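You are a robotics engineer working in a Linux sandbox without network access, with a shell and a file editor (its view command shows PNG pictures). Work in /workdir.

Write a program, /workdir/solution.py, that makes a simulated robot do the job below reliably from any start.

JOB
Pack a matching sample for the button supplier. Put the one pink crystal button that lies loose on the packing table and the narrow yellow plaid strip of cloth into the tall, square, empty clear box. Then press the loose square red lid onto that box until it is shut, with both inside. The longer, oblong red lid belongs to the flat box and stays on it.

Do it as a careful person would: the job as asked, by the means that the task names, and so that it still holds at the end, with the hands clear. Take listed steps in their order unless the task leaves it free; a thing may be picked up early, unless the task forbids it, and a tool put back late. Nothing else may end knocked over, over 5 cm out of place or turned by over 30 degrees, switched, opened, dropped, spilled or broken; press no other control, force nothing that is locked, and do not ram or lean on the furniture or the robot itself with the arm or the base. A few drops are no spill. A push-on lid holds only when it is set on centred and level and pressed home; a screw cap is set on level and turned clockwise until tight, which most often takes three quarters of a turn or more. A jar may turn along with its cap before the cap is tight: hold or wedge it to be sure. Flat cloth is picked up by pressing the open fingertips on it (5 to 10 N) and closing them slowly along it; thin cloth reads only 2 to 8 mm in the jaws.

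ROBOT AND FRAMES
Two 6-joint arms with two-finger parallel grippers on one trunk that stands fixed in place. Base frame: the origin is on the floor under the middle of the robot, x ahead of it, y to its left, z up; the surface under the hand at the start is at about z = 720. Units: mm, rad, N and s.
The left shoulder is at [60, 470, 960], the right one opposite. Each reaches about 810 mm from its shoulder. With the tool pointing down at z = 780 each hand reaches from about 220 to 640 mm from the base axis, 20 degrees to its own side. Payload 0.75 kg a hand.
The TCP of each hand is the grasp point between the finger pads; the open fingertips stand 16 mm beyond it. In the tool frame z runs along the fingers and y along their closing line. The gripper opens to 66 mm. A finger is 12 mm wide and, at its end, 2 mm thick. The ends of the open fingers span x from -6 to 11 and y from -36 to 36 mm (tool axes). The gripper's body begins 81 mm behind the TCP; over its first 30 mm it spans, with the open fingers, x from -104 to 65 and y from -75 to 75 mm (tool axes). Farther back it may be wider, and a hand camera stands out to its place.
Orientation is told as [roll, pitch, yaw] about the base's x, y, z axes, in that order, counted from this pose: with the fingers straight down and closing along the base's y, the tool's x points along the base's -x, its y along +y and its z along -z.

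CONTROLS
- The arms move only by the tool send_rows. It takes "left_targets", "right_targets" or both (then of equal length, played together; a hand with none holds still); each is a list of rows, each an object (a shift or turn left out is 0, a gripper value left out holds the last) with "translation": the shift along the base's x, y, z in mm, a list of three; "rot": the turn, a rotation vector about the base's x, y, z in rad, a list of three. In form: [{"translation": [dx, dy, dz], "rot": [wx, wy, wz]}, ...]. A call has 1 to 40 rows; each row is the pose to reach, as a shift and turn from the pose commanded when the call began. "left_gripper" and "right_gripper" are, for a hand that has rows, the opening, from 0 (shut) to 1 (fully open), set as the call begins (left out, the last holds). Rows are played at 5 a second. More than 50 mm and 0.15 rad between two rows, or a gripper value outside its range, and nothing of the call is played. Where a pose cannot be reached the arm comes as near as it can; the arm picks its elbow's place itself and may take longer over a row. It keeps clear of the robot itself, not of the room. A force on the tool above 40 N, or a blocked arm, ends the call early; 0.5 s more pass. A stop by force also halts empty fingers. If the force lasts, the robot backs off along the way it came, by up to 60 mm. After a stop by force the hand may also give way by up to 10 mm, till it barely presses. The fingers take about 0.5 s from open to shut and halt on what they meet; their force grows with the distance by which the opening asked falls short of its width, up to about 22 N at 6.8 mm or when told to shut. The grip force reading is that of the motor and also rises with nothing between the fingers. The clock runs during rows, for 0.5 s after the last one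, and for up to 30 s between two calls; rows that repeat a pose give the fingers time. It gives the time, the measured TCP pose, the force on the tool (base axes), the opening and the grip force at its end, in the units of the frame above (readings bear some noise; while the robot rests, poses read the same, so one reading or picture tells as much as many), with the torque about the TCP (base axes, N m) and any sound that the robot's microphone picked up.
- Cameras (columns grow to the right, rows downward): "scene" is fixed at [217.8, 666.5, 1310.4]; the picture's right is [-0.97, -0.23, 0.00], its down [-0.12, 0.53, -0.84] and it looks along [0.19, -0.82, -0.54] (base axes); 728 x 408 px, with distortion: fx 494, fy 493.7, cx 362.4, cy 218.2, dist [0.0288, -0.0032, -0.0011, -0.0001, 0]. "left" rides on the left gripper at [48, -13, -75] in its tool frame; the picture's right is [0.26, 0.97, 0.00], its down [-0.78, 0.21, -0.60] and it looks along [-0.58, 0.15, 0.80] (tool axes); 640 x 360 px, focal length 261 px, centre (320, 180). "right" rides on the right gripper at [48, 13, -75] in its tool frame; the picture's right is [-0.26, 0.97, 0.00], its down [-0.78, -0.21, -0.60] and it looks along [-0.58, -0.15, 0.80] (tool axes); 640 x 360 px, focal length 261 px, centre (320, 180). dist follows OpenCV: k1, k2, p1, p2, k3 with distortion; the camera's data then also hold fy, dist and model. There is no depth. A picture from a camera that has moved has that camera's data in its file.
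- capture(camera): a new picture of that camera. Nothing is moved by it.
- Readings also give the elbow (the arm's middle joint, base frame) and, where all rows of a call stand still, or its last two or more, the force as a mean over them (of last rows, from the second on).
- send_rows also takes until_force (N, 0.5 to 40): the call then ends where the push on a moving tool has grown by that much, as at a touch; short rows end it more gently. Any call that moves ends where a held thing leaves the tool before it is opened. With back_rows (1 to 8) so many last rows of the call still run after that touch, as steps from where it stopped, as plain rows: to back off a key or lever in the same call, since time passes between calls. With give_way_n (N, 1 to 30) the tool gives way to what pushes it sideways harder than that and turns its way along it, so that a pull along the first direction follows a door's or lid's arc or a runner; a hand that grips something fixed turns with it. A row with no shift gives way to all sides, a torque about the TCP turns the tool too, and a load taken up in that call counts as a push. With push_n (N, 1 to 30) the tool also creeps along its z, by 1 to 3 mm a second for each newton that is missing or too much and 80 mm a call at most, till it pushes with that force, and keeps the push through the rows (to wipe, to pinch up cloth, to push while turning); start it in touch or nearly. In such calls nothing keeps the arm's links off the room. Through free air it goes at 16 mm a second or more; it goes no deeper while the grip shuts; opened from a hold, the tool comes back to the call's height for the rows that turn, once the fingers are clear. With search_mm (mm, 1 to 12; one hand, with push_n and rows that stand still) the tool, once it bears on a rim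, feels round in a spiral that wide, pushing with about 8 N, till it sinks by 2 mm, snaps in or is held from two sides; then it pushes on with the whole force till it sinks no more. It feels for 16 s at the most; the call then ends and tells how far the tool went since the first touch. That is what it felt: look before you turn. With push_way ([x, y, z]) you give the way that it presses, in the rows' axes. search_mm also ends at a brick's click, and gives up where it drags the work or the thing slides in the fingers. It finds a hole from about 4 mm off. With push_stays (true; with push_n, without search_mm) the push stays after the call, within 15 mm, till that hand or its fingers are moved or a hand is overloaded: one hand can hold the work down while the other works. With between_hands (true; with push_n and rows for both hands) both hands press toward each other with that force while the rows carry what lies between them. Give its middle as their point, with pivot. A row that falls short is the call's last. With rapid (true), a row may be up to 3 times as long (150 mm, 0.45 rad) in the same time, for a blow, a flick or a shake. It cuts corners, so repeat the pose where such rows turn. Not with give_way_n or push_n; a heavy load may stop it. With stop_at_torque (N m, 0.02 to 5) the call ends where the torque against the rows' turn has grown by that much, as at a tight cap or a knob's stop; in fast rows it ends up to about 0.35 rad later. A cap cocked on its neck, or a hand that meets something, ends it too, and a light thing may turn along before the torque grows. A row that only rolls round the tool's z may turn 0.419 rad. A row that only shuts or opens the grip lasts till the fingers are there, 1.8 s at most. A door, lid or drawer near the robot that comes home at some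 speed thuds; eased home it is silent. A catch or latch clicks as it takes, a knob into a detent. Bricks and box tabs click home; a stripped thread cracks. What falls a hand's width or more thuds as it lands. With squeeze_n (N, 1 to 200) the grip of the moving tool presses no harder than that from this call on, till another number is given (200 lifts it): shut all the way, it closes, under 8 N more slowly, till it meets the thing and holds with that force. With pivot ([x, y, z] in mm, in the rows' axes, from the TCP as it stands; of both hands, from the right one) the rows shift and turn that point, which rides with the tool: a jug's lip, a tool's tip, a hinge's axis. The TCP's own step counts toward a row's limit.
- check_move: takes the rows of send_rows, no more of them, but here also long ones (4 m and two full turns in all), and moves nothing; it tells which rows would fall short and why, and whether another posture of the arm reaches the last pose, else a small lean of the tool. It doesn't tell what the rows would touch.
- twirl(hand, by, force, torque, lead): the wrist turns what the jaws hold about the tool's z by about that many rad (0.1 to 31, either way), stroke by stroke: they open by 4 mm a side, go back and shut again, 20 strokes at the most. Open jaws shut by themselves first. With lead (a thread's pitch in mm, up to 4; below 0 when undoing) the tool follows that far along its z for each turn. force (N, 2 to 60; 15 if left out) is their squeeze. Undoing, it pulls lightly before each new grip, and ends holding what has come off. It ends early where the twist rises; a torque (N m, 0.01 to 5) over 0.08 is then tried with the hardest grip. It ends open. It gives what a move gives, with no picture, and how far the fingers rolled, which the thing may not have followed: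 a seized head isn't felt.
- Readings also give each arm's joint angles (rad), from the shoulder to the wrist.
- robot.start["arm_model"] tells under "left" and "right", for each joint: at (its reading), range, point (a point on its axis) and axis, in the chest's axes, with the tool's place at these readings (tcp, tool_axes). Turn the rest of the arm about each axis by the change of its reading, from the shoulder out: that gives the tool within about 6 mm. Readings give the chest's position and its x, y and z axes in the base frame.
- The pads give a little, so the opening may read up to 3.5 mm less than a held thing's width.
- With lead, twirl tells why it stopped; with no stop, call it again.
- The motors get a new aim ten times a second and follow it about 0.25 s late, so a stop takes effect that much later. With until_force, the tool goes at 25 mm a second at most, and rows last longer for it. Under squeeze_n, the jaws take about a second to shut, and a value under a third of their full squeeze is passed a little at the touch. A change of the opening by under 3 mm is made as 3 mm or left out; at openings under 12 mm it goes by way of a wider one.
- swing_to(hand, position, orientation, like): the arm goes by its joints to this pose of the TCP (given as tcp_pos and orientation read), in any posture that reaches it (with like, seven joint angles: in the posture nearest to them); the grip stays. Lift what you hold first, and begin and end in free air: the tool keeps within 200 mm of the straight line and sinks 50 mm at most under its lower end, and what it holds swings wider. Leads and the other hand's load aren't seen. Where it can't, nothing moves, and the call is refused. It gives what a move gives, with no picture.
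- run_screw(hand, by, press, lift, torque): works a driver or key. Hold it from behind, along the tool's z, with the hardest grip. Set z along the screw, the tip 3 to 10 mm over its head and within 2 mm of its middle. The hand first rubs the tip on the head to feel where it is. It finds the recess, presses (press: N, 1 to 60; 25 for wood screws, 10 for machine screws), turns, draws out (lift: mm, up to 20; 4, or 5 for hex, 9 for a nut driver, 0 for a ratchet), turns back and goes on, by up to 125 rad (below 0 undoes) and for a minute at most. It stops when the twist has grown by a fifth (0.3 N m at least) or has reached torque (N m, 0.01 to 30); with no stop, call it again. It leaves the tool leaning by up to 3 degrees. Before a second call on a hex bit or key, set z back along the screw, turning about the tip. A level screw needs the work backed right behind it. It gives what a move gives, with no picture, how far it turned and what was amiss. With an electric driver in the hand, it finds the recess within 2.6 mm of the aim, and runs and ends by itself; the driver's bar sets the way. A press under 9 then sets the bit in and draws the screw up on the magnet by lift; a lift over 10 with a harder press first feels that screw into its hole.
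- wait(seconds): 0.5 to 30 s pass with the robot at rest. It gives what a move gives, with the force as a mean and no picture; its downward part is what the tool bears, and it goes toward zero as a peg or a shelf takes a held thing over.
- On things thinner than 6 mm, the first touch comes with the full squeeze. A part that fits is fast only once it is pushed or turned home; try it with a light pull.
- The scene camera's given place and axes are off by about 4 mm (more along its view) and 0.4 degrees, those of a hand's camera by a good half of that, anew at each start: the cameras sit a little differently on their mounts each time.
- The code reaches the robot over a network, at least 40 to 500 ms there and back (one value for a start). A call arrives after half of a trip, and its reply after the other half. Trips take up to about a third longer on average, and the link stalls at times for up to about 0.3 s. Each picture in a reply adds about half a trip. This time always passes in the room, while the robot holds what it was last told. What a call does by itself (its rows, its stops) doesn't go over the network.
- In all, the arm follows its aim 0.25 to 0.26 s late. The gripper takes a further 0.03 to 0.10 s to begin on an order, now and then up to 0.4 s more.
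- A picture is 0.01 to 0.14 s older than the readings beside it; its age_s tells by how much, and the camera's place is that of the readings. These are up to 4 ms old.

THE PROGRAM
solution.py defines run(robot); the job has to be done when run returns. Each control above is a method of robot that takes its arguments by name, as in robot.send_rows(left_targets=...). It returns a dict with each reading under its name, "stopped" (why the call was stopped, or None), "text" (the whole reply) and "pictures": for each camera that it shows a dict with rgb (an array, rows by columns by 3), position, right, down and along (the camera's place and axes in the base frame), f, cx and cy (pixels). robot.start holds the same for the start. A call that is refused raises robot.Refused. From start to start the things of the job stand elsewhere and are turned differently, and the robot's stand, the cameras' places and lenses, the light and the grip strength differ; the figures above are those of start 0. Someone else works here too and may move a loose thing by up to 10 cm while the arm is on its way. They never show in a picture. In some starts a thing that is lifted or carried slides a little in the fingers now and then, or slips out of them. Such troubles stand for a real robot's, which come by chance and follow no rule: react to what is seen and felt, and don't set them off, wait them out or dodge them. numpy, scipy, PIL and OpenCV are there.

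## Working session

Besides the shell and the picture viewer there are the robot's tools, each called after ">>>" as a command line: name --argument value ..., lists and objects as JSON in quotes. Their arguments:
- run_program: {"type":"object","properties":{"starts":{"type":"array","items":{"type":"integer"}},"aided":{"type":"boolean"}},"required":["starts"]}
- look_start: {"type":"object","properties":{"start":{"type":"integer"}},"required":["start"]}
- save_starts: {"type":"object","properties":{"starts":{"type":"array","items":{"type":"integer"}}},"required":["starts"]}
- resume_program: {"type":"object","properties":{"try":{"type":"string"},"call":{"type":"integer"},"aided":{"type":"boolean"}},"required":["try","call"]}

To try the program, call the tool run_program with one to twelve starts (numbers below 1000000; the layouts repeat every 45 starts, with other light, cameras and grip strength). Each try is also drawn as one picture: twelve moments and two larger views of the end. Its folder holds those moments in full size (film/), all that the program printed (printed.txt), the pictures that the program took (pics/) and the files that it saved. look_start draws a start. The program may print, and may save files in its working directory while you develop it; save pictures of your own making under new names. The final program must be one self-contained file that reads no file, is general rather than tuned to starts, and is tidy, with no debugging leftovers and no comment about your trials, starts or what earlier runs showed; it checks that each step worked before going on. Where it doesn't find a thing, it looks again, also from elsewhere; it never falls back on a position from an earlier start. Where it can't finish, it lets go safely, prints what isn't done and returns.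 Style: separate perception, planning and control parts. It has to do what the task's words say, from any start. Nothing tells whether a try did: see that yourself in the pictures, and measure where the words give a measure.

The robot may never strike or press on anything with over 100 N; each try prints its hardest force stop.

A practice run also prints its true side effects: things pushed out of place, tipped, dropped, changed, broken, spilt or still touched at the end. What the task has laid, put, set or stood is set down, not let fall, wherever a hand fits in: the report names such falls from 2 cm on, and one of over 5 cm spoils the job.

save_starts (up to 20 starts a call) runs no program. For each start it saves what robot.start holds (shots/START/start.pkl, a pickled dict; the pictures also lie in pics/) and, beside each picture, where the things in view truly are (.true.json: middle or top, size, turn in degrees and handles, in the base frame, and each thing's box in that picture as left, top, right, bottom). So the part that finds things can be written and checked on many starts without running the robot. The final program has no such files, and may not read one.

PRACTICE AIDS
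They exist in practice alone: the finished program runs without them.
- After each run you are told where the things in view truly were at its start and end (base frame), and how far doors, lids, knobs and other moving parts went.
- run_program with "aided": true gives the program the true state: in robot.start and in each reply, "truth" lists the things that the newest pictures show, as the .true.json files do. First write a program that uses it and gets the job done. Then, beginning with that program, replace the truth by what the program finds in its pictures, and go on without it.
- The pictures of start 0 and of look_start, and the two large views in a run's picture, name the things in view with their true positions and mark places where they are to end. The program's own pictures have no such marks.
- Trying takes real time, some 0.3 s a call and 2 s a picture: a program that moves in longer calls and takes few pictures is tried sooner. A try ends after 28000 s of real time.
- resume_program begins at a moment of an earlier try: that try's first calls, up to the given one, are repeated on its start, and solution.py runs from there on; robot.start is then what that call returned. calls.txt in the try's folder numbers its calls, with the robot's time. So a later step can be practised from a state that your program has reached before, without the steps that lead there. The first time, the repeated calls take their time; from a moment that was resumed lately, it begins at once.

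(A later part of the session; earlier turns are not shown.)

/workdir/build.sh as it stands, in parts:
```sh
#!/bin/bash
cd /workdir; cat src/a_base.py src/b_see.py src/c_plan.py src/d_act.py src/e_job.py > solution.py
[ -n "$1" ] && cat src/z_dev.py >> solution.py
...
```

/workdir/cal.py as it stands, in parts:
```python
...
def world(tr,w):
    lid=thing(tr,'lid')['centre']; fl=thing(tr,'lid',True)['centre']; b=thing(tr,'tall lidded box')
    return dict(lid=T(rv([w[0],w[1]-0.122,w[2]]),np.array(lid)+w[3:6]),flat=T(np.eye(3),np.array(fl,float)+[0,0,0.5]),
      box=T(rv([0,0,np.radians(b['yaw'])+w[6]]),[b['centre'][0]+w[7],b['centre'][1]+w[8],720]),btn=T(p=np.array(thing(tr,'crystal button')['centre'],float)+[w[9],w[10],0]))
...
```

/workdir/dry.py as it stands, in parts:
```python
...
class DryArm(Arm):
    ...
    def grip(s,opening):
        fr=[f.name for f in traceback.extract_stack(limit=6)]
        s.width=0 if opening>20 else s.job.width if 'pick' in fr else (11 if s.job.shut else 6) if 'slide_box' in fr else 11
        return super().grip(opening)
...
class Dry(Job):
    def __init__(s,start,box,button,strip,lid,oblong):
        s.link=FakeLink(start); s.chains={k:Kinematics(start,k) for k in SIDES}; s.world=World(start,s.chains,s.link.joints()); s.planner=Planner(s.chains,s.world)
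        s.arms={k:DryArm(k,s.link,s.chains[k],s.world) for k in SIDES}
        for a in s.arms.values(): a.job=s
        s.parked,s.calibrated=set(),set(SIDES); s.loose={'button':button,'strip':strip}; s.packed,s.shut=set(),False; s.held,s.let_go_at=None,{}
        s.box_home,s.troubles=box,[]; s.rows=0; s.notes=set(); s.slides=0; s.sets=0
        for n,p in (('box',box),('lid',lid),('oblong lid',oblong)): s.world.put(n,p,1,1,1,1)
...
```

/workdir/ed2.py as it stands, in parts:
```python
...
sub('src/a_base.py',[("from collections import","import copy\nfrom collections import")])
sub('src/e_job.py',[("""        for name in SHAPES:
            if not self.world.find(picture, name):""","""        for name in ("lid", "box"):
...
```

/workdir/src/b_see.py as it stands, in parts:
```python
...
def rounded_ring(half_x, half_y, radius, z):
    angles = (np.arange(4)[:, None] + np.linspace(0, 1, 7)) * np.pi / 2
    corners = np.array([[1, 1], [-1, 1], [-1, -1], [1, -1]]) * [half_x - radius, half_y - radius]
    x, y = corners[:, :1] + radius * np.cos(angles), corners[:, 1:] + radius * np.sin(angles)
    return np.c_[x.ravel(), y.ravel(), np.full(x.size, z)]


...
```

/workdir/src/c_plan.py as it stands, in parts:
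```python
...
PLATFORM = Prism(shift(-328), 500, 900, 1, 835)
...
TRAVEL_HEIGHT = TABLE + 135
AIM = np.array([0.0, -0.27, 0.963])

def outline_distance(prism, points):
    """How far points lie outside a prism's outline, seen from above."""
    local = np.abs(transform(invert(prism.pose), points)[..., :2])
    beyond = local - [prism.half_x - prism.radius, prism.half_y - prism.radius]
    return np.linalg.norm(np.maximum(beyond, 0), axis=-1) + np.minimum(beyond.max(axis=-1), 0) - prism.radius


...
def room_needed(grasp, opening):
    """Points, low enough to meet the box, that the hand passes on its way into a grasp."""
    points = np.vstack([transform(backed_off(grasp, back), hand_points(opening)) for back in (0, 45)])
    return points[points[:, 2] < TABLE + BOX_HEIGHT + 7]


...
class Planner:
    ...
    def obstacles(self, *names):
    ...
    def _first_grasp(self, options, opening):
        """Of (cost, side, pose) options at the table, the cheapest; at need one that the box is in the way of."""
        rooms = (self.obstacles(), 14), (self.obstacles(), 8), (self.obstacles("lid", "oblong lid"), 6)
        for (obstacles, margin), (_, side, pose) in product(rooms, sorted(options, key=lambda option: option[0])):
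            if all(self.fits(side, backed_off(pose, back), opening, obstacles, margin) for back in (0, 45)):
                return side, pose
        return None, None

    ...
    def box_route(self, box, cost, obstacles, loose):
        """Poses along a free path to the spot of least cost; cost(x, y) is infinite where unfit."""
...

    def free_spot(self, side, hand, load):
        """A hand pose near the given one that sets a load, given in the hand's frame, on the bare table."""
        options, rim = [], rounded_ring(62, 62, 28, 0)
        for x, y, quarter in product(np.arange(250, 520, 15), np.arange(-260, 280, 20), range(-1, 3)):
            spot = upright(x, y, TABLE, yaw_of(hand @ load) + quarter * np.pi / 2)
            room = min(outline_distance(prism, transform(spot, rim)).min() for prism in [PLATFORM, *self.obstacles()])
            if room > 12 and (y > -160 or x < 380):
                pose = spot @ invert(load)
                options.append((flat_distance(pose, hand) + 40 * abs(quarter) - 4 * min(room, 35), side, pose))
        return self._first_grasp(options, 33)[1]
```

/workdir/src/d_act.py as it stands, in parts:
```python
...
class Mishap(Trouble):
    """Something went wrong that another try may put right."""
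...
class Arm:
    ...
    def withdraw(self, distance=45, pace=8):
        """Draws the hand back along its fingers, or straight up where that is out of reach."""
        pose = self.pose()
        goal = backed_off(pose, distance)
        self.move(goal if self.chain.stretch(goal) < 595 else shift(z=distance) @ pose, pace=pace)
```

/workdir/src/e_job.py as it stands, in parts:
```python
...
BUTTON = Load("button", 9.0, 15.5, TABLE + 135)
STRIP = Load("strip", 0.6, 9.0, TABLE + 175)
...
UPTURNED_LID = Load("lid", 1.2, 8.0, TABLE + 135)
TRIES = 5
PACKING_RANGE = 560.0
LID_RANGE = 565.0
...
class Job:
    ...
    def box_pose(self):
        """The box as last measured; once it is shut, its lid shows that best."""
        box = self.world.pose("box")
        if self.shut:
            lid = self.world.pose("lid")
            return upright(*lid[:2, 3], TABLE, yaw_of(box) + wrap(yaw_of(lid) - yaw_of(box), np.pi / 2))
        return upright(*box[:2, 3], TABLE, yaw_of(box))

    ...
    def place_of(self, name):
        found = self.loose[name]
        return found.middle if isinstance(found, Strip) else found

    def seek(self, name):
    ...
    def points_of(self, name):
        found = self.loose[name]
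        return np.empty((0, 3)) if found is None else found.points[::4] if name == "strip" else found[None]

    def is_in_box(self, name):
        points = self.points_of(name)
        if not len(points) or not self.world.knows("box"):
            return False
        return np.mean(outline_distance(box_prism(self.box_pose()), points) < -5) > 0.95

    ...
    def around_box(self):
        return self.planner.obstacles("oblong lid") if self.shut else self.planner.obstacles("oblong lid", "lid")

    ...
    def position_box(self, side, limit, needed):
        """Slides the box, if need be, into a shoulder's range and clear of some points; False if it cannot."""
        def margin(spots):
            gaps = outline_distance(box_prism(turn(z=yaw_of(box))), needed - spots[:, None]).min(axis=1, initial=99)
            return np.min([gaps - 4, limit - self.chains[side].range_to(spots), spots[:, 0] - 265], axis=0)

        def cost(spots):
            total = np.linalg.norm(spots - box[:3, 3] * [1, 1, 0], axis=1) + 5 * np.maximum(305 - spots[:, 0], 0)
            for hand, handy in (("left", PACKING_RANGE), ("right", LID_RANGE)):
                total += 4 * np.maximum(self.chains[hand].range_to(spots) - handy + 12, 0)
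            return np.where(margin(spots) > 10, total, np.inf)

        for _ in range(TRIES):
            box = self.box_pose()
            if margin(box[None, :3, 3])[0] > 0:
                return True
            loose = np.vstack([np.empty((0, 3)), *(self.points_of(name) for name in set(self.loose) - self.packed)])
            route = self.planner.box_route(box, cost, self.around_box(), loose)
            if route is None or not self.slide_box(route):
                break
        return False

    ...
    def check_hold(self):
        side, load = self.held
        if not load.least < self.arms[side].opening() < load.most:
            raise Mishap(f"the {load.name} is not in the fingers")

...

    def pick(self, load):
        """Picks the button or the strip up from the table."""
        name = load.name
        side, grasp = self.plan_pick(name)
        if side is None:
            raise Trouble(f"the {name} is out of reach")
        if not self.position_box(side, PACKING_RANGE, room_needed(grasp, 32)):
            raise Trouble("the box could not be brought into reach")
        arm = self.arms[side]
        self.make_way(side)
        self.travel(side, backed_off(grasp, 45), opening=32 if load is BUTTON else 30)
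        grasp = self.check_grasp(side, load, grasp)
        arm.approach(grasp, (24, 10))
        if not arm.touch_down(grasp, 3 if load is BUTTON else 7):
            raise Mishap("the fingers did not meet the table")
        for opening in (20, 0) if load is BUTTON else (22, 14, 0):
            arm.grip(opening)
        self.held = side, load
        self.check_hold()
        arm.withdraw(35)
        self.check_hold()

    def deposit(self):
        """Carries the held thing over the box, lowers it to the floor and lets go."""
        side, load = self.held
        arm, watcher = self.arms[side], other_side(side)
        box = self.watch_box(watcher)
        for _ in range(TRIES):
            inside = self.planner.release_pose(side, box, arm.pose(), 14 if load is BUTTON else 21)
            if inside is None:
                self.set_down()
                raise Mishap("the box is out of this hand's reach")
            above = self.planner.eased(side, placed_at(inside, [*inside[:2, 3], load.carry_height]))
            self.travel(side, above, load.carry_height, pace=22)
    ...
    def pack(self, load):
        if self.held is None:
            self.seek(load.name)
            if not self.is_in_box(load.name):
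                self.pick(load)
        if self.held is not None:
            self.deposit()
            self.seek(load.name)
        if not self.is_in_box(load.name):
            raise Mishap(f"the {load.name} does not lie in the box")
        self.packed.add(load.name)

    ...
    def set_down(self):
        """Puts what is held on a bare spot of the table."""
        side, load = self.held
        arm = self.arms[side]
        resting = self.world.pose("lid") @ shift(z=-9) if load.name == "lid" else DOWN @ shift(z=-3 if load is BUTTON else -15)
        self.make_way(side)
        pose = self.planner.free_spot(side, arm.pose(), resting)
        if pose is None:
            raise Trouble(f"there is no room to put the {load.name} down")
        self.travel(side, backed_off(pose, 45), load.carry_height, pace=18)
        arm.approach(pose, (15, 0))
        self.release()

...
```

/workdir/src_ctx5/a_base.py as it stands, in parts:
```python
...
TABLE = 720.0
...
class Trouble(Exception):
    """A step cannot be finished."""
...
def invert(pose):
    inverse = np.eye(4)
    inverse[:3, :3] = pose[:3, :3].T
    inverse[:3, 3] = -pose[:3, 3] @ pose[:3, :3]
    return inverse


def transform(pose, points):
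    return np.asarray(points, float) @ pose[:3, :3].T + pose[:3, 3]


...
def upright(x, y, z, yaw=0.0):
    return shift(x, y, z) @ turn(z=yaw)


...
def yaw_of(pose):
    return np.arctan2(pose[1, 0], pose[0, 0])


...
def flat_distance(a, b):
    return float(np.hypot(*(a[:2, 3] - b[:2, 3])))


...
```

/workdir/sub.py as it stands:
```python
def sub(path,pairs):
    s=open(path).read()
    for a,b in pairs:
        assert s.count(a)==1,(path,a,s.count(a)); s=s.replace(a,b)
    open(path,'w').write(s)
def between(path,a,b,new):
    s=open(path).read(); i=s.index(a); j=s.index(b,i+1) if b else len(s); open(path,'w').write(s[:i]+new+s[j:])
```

```bash
cd /workdir; python3 - <<'E'
from sub import *
sub('dry.py',[("s.rows=0;","s.rows=0; s.width=0;")])
sub('src/e_job.py',[
('''    def pick(self, load):
        """Picks the button or the strip up from the table."""
''','''    def pick(self, load, box_range):
        """Picks the button or the strip up; False if the box cannot first be brought into range and out of the way."""
'''),
("""        if not self.position_box(side, PACKING_RANGE, room_needed(grasp, 32)):
            raise Trouble("the box could not be brought into reach")
""","""        if not self.position_box(side, box_range, room_needed(grasp, 32)):
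            return False
"""),
("""        arm.withdraw(35)
        self.check_hold()
""",'''        arm.withdraw(35)
        self.check_hold()
        return True

    def free_box(self):
        """Lays aside the loose thing that is nearest to the hemmed-in box."""
        loads = [load for load in (BUTTON, STRIP) if load.name not in self.packed]
        loads.sort(key=lambda load: np.linalg.norm(self.place_of(load.name) - self.box_pose()[:3, 3]))
        for load in loads:
            self.seek(load.name)
            if self.pick(load, np.inf):
                return self.set_down()
        raise Trouble("the box could not be brought into reach")
'''),
("""            if not self.is_in_box(load.name):
                self.pick(load)
""","""            if not self.is_in_box(load.name) and not self.pick(load, PACKING_RANGE):
                self.free_box()
                raise Mishap("the box was hemmed in")
"""),
("""    def is_in_box(self, name):
""",'''    def loose_points(self, but=None):
        """Points on what is still to be packed."""
        return np.vstack([NO_POINTS, *(self.points_of(name) for name in set(self.loose) - self.packed - {but})])

    def is_in_box(self, name):
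'''),
("""            loose = np.vstack([np.empty((0, 3)), *(self.points_of(name) for name in set(self.loose) - self.packed)])
            route = self.planner.box_route(box, cost, self.around_box(), loose)
""","""            route = self.planner.box_route(box, cost, self.around_box(), self.loose_points())
"""),
("self.planner.free_spot(side, arm.pose(), resting)","self.planner.free_spot(side, arm.pose(), resting, self.loose_points(but=load.name))"),
])
s=open('src/e_job.py').read().replace("np.empty((0, 3))","NO_POINTS").replace("TRIES = 5\n","NO_POINTS = np.empty((0, 3))\nTRIES = 5\n"); open('src/e_job.py','w').write(s)
between('src/c_plan.py','    def free_spot(',None,'''    def free_spot(self, side, hand, load, loose):
        """A hand pose that sets a load, given in the hand's frame, on the bare table and out of the box's way."""
        options, rim = [], rounded_ring(62, 62, 28, 0)
        for x, y, quarter in product(np.arange(250, 520, 15), np.arange(-240, 320, 20), range(-1, 3)):
            spot = upright(x, y, TABLE, yaw_of(hand @ load) + quarter * np.pi / 2)
            room = min(outline_distance(prism, transform(spot, rim)).min() for prism in [PLATFORM, *self.obstacles()])
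            if room > 12 and (y > -160 or x < 380) and np.all(np.linalg.norm(loose - spot[:3, 3], axis=1) > 70):
                pose, aside = spot @ invert(load), min(flat_distance(spot, self.world.pose("box")), 300)
                options.append((flat_distance(pose, hand) + 40 * abs(quarter) - 4 * min(room, 35) - 1.5 * aside, side, pose))
        return self._first_grasp(options, 33)[1]


''')
E
export OMP_NUM_THREADS=1 OPENBLAS_NUM_THREADS=1; python3 dry.py 33.0 40.0 11.6 v | cut -c1-220 | head -30;  (timeout 540 python3 dry.py 0 23 9 > /tmp/d0.txt 2>&1 & timeout 540 python3 dry.py 23 45 9 > /tmp/d1.txt 2>&1; wait); cat /tmp/d0.txt /tmp/d1.txt | grep -v "| ok" | cut -c1-220 | head -40;  cat /tmp/d0.txt /tmp/d1.txt | grep -c "| ok"
```

```text
  set down button [295. 220. 723.]
Trying again: the box was hemmed in.
Trying again: the fingers missed the box's edge.
Trying again: the fingers missed the box's edge.
Trying again: the fingers missed the box's edge.
Trying again: the fingers missed the box's edge.
Trying again: the fingers missed the box's edge.
Trying again: the fingers missed the box's edge.
Trying again: the fingers missed the box's edge.
Trying again: the fingers missed the box's edge.
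33.0 - box [531.  50.] y71 btn [390.  89.] strip [470. 246.] obl [ 490. -120.] | ot in the box; the lid is not shut; the fingers missed the box's edge. | slides 0 sets 1 ['the box was hemmed in.', "the fingers missed the
  set down button [280. -40. 723.]
Trying again: the box was hemmed in.
  set down strip [475. 300. 735.]
Trying again: the box was hemmed in.
  set down strip [475. 300. 735.]
Trying again: the box was hemmed in.
  set down strip [475. 300. 735.]
Trying again: the box was hemmed in.
  set down strip [475. 300. 735.]
Trying again: the box was hemmed in.
  set down strip [475. 300. 735.]
Trying again: the box was hemmed in.
  set down strip [475. 300. 735.]
Trying again: the box was hemmed in.
  set down strip [475. 300. 735.]
Trying again: the box was hemmed in.
  set down strip [475. 300. 735.]
Trying again: the box was hemmed in.
  set down strip [475. 300. 735.]
0.0 - box [517.  62.] y139 btn [258. 178.] strip [470. 246.] obl [ 490. -120.] | ot in the box; the lid is not shut; the fingers missed the box's edge. | slides 0 sets 0 ["the fingers missed the box's edge."] []
0.2 button box [517.  62.] y139 btn [253. 243.] strip [470. 246.] obl [ 490. -120.] | ot in the box; the lid is not shut; the fingers missed the box's edge. | slides 0 sets 0 ["the fingers missed the box's edge."] []
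0.3 strip box [517.  62.] y139 btn [258. 178.] strip [523. 278.] obl [ 490. -120.] | ot in the box; the lid is not shut; the fingers missed the box's edge. | slides 0 sets 0 ["the fingers missed the box's edge."] []
0.4 box box [588.  36.] y139 btn [258. 178.] strip [470. 246.] obl [ 490. -120.] | ot in the box; the lid is not shut; the fingers missed the box's edge. | slides 1 sets 0 ["the fingers missed the box's edge."] []
0.5 box box [453.  56.] y139 btn [258. 178.] strip [470. 246.] obl [ 490. -120.] | ot in the box; the lid is not shut; the fingers missed the box's edge. | slides 1 sets 0 ["the fingers missed the box's edge."] []
0.6 button box [517.  62.] y139 btn [211. 228.] strip [470. 246.] obl [ 490. -120.] | ot in the box; the lid is not shut; the fingers missed the box's edge. | slides 0 sets 0 ["the fingers missed the box's edge."] []
0.7 strip box [517.  62.] y139 btn [258. 178.] strip [403. 179.] obl [ 490. -120.] | ot in the box; the lid is not shut; the fingers missed the box's edge. | slides 0 sets 0 ["the fingers missed the box's edge."] []
0.8 box box [565.  11.] y139 btn [258. 178.] strip [470. 246.] obl [ 490. -120.] | ot in the box; the lid is not shut; the fingers missed the box's edge. | slides 1 sets 0 ["the fingers missed the box's edge."] []
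1.1 box box [504.  66.] y141 btn [213. 145.] strip [420. 296.] obl [440. -70.] | ot in the box; the lid is not shut; the fingers missed the box's edge. | slides 1 sets 0 ["the fingers missed the box's edge."] []
2.0 - box [521.  65.] y4 btn [335.  68.] strip [420. 246.] obl [ 440. -120.] | ot in the box; the lid is not shut; the fingers missed the box's edge. | slides 0 sets 0 ["the fingers missed the box's edge."] []
2.1 box box [598.  61.] y4 btn [335.  68.] strip [420. 246.] obl [ 440. -120.] | ot in the box; the lid is not shut; the fingers missed the box's edge. | slides 1 sets 0 ["the fingers missed the box's edge."] []
2.2 button box [521.  65.] y4 btn [294. 127.] strip [420. 246.] obl [ 440. -120.] | ot in the box; the lid is not shut; the fingers missed the box's edge. | slides 0 sets 0 ["the fingers missed the box's edge."] []
2.3 strip box [521.  65.] y4 btn [335.  68.] strip [433. 180.] obl [ 440. -120.] | ot in the box; the lid is not shut; the fingers missed the box's edge. | slides 0 sets 0 ["the fingers missed the box's edge."] []
2.4 box box [433.  44.] y4 btn [335.  68.] strip [420. 246.] obl [ 440. -120.] | ot in the box; the lid is not shut; the fingers missed the box's edge. | slides 1 sets 0 ["the fingers missed the box's edge."] []
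2.5 box box [572.  32.] y4 btn [335.  68.] strip [420. 246.] obl [ 440. -120.] | ot in the box; the lid is not shut; the fingers missed the box's edge. | slides 1 sets 0 ["the fingers missed the box's edge."] []
2.6 button box [521.  65.] y4 btn [380.  15.] strip [420. 246.] obl [ 440. -120.] | ot in the box; the lid is not shut; the fingers missed the box's edge. | slides 0 sets 0 ["the fingers missed the box's edge."] []
2.7 strip box [521.  65.] y4 btn [335.  68.] strip [408. 320.] obl [ 440. -120.] | ot in the box; the lid is not shut; the fingers missed the box's edge. | slides 0 sets 0 ["the fingers missed the box's edge."] []
2.8 box box [602.  41.] y4 btn [335.  68.] strip [420. 246.] obl [ 440. -120.] | ot in the box; the lid is not shut; the fingers missed the box's edge. | slides 1 sets 0 ["the fingers missed the box's edge."] []
3.0 - box [366. -21.] y67 btn [449. 107.] strip [420. 196.] obl [ 440. -170.] | ot in the box; the lid is not shut; the fingers missed the box's edge. | slides 0 sets 0 ["the fingers missed the box's edge."] []
3.2 button box [366. -21.] y67 btn [454.  22.] strip [420. 196.] obl [ 440. -170.] | ot in the box; the lid is not shut; the fingers missed the box's edge. | slides 0 sets 0 ["the fingers missed the box's edge."] []
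3.3 strip box [366. -21.] y67 btn [449. 107.] strip [436. 265.] obl [ 440. -170.] | ot in the box; the lid is not shut; the fingers missed the box's edge. | slides 0 sets 0 ["the fingers missed the box's edge."] []
3.4 box box [278. -57.] y67 btn [449. 107.] strip [420. 196.] obl [ 440. -170.] | ot in the box; the lid is not shut; the fingers missed the box's edge. | slides 1 sets 0 ["the fingers missed the box's edge."] []
3.6 button box [366. -21.] y67 btn [510. 130.] strip [420. 196.] obl [ 440. -170.] | ot in the box; the lid is not shut; the fingers missed the box's edge. | slides 0 sets 0 ["the fingers missed the box's edge."] []
3.7 strip box [366. -21.] y67 btn [449. 107.] strip [364. 134.] obl [ 440. -170.] | ot in the box; the lid is not shut; the fingers missed the box's edge. | slides 0 sets 0 ["the fingers missed the box's edge."] []
4.0 - box [524. 120.] y-178 btn [377. 161.] strip [420. 246.] obl [ 440. -120.] | ot in the box; the lid is not shut; the fingers missed the box's edge. | slides 0 sets 0 ["the fingers missed the box's edge."] []
4.1 box box [500.  55.] y-178 btn [377. 161.] strip [420. 246.] obl [ 440. -120.] | ot in the box; the lid is not shut; the fingers missed the box's edge. | slides 1 sets 0 ["the fingers missed the box's edge."] []
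4.2 button box [524. 120.] y-178 btn [368. 254.] strip [420. 246.] obl [ 440. -120.] | ot in the box; the lid is not shut; the fingers missed the box's edge. | slides 0 sets 0 ["the fingers missed the box's edge."] []
4.3 strip box [524. 120.] y-178 btn [377. 161.] strip [463. 333.] obl [ 440. -120.] | ot in the box; the lid is not shut; the fingers missed the box's edge. | slides 0 sets 0 ["the fingers missed the box's edge."] []
4.4 box box [569.  55.] y-178 btn [377. 161.] strip [420. 246.] obl [ 440. -120.] | ot in the box; the lid is not shut; the fingers missed the box's edge. | slides 1 sets 0 ["the fingers missed the box's edge."] []
4.5 box box [570.  81.] y-178 btn [377. 161.] strip [420. 246.] obl [ 440. -120.] | ot in the box; the lid is not shut; the fingers missed the box's edge. | slides 1 sets 0 ["the fingers missed the box's edge."] []
4.6 button box [524. 120.] y-178 btn [425. 185.] strip [420. 246.] obl [ 440. -120.] | ot in the box; the lid is not shut; the fingers missed the box's edge. | slides 0 sets 0 ["the fingers missed the box's edge."] []
4.7 strip box [524. 120.] y-178 btn [377. 161.] strip [454. 299.] obl [ 440. -120.] | ot in the box; the lid is not shut; the fingers missed the box's edge. | slides 0 sets 0 ["the fingers missed the box's edge."] []
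4.8 box box [475.  85.] y-178 btn [377. 161.] strip [420. 246.] obl [ 440. -120.] | ot in the box; the lid is not shut; the fingers missed the box's edge. | slides 1 sets 0 ["the fingers missed the box's edge."] []
5.0 - box [580.  79.] y154 btn [473. 184.] strip [470. 296.] obl [490. -70.] | ot in the box; the lid is not shut; the fingers missed the box's edge. | slides 0 sets 0 ["the fingers missed the box's edge."] []
5.1 box box [630. 149.] y154 btn [473. 184.] strip [470. 296.] obl [490. -70.] | ot in the box; the lid is not shut; the fingers missed the box's edge. | slides 1 sets 0 ["the fingers missed the box's edge."] []
5.2 button box [580.  79.] y154 btn [517. 237.] strip [470. 296.] obl [490. -70.] | ot in the box; the lid is not shut; the fingers missed the box's edge. | slides 0 sets 0 ["the fingers missed the box's edge."] []
5.3 strip box [580.  79.] y154 btn [473. 184.] strip [417. 329.] obl [490. -70.] | ot in the box; the lid is not shut; the fingers missed the box's edge. | slides 0 sets 0 ["the fingers missed the box's edge."] []
5.4 box box [631.  83.] y154 btn [473. 184.] strip [470. 296.] obl [490. -70.] | ot in the box; the lid is not shut; the fingers missed the box's edge. | slides 1 sets 0 ["the fingers missed the box's edge."] []
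5.5 box box [639. 110.] y154 btn [473. 184.] strip [470. 296.] obl [490. -70.] | ot in the box; the lid is not shut; the fingers missed the box's edge. | slides 1 sets 0 ["the fingers missed the box's edge."] []
5.6 button box [580.  79.] y154 btn [451. 250.] strip [470. 296.] obl [490. -70.] | ot in the box; the lid is not shut; the fingers missed the box's edge. | slides 0 sets 0 ["the fingers missed the box's edge."] []
0
```

```bash
cd /workdir; python3 - <<'E'
from sub import *
sub('dry.py',[("s.job.width if 'pick' in fr else (11 if s.job.shut else 6) if 'slide_box' in fr else 11","(11 if s.job.shut else 6) if 'slide_box' in fr else s.job.width if 'pick' in fr else 11")])
sub('src/e_job.py',[
("""        loads.sort(key=lambda load: np.linalg.norm(self.place_of(load.name) - self.box_pose()[:3, 3]))
        for load in loads:
""","""        for load in sorted(loads, key=lambda load: self.planner.off_the_way(self.points_of(load.name))):
"""),
("Lays aside the loose thing that is nearest to the hemmed-in box.","Lays aside the loose thing that is most in the way of the hemmed-in box.")])
sub('src/c_plan.py',[
("""    def free_spot(self, side""",'''    def off_the_way(self, points):
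        """How far points lie from the line between the box and the place that both hands reach best."""
        way = np.linspace(self.world.pose("box")[:2, 3], HANDY_PLACE, 20)
        return np.linalg.norm(way - points[:, None, :2], axis=2).min()

    def free_spot(self, side'''),
("min(flat_distance(spot, self.world.pose(\"box\")), 300)","min(self.off_the_way(spot[None, :3, 3]), 210)"),
("- 1.5 * aside","- 2 * aside"),
("AIM = np","HANDY_PLACE = (320.0, 0.0)\nAIM = np")])
E
cat > dryall.sh <<'E'
#!/bin/bash
export OMP_NUM_THREADS=1 OPENBLAS_NUM_THREADS=1
(timeout 550 python3 dry.py 0 23 ${1:-9} > /tmp/d0.txt 2>&1 & timeout 550 python3 dry.py 23 45 ${1:-9} > /tmp/d1.txt 2>&1; wait)
cat /tmp/d0.txt /tmp/d1.txt > /tmp/d.txt; grep "^good" /tmp/d.txt; grep -v "| ok" /tmp/d.txt | grep -v "^good" | cut -c1-230 | head -${2:-14}; echo "ok with notes: $(grep -c '| ok' /tmp/d.txt)"
E
chmod +x dryall.sh; python3 dry.py 33.0 40.0 11.6 v | cut -c1-220 | head -24
```

```text
  set down button [340. 220. 723.]
Trying again: the box was hemmed in.
  slide [531.  50.] [345.   5.] -> [345.   5.] True
  slide [362.  13.] [530.  50.] -> [530.  50.] True
33.0 - box [531.  50.] y71 btn [390.  89.] strip [470. 246.] obl [ 490. -120.] | ok | slides 2 sets 1 ['the box was hemmed in.'] []
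  set down button [340. 240. 723.]
Trying again: the box was hemmed in.
  slide [518.  89.] [345.   5.] -> [345.   5.] True
  slide [356.  20.] [520.  90.] -> [520.  90.] True
40.0 - box [518.  89.] y-82 btn [405.  64.] strip [470. 246.] obl [ 490. -120.] | ok | slides 2 sets 1 ['the box was hemmed in.'] []
  set down button [ 280. -200.  723.]
Trying again: the box was hemmed in.
  slide [596. -19.] [340.   0.] -> [340.   0.] True
  slide [356.  10.] [595. -20.] -> [595. -20.] True
11.6 button box [596. -19.] y78 btn [322. -63.] strip [470. 196.] obl [ 490. -170.] | ok | slides 2 sets 1 ['the box was hemmed in.'] []
good 3 of 3
```

```bash
cd /workdir && ls && wc -l src/*.py && cat dryall.sh && cat build.sh
```

```text
ba.pkl
ba.py
base.py
build.sh
cal.py
crop.py
ctx.sh
dbg.py
dry.py
dryall.sh
ds.py
e1.py
e10.py
e11.py
e12.py
e2.py
e3.py
e4.py
e5.py
e6.py
e7.py
e8.py
e9.py
ed1.py
ed2.py
ed3.py
ed4.py
ed5.py
ed6.py
ed7.py
edge.npy
ev.sh
fr.py
fr2.py
geo.py
h.py
jm.py
jm2.py
kin.py
mk.sh
mkset.py
mont.py
pic.py
pics
rp.py
runs
sag.pkl
sag.py
sag2.py
sag3.py
sag4.py
sag5.py
set
set2
set3
shots
slips.py
sm.sh
solution.py
src
src_ctx3
src_ctx4
src_ctx5
start0
strip0.pkl
sub.py
t1.py
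t10.py
t11.py
t12.py
t13.py
t14.py
t15.py
t16.py
t17.py
t2.py
t20.py
t21.py
t3.py
t30.py
t31.py
t32.py
t33.py
t34.py
t35.py
t36.py
t37.py
t38.py
t4.py
t40.py
t41.py
t42.py
t43.py
t5.py
t5b.py
t6.py
t7.py
t8.py
t9.py
tbl.py
v
z.py
   199 src/a_base.py
   597 src/b_see.py
   317 src/c_plan.py
   164 src/d_act.py
   684 src/e_job.py
    29 src/y_drop.py
    39 src/z_cheat.py
    58 src/z_dev.py
  2087 total
#!/bin/bash
export OMP_NUM_THREADS=1 OPENBLAS_NUM_THREADS=1
(timeout 550 python3 dry.py 0 23 ${1:-9} > /tmp/d0.txt 2>&1 & timeout 550 python3 dry.py 23 45 ${1:-9} > /tmp/d1.txt 2>&1; wait)
cat /tmp/d0.txt /tmp/d1.txt > /tmp/d.txt; grep "^good" /tmp/d.txt; grep -v "| ok" /tmp/d.txt | grep -v "^good" | cut -c1-230 | head -${2:-14}; echo "ok with notes: $(grep -c '| ok' /tmp/d.txt)"
#!/bin/bash
cd /workdir; cat src/a_base.py src/b_see.py src/c_plan.py src/d_act.py src/e_job.py > solution.py
[ -n "$1" ] && cat src/z_dev.py >> solution.py
[ -n "$2" ] && { echo "MODE='$2'; SEED=${3:-0}"; cat src/y_$1.py; } >> solution.py
python3 -c "import ast;ast.parse(open('solution.py').read())"; wc -l solution.py
```

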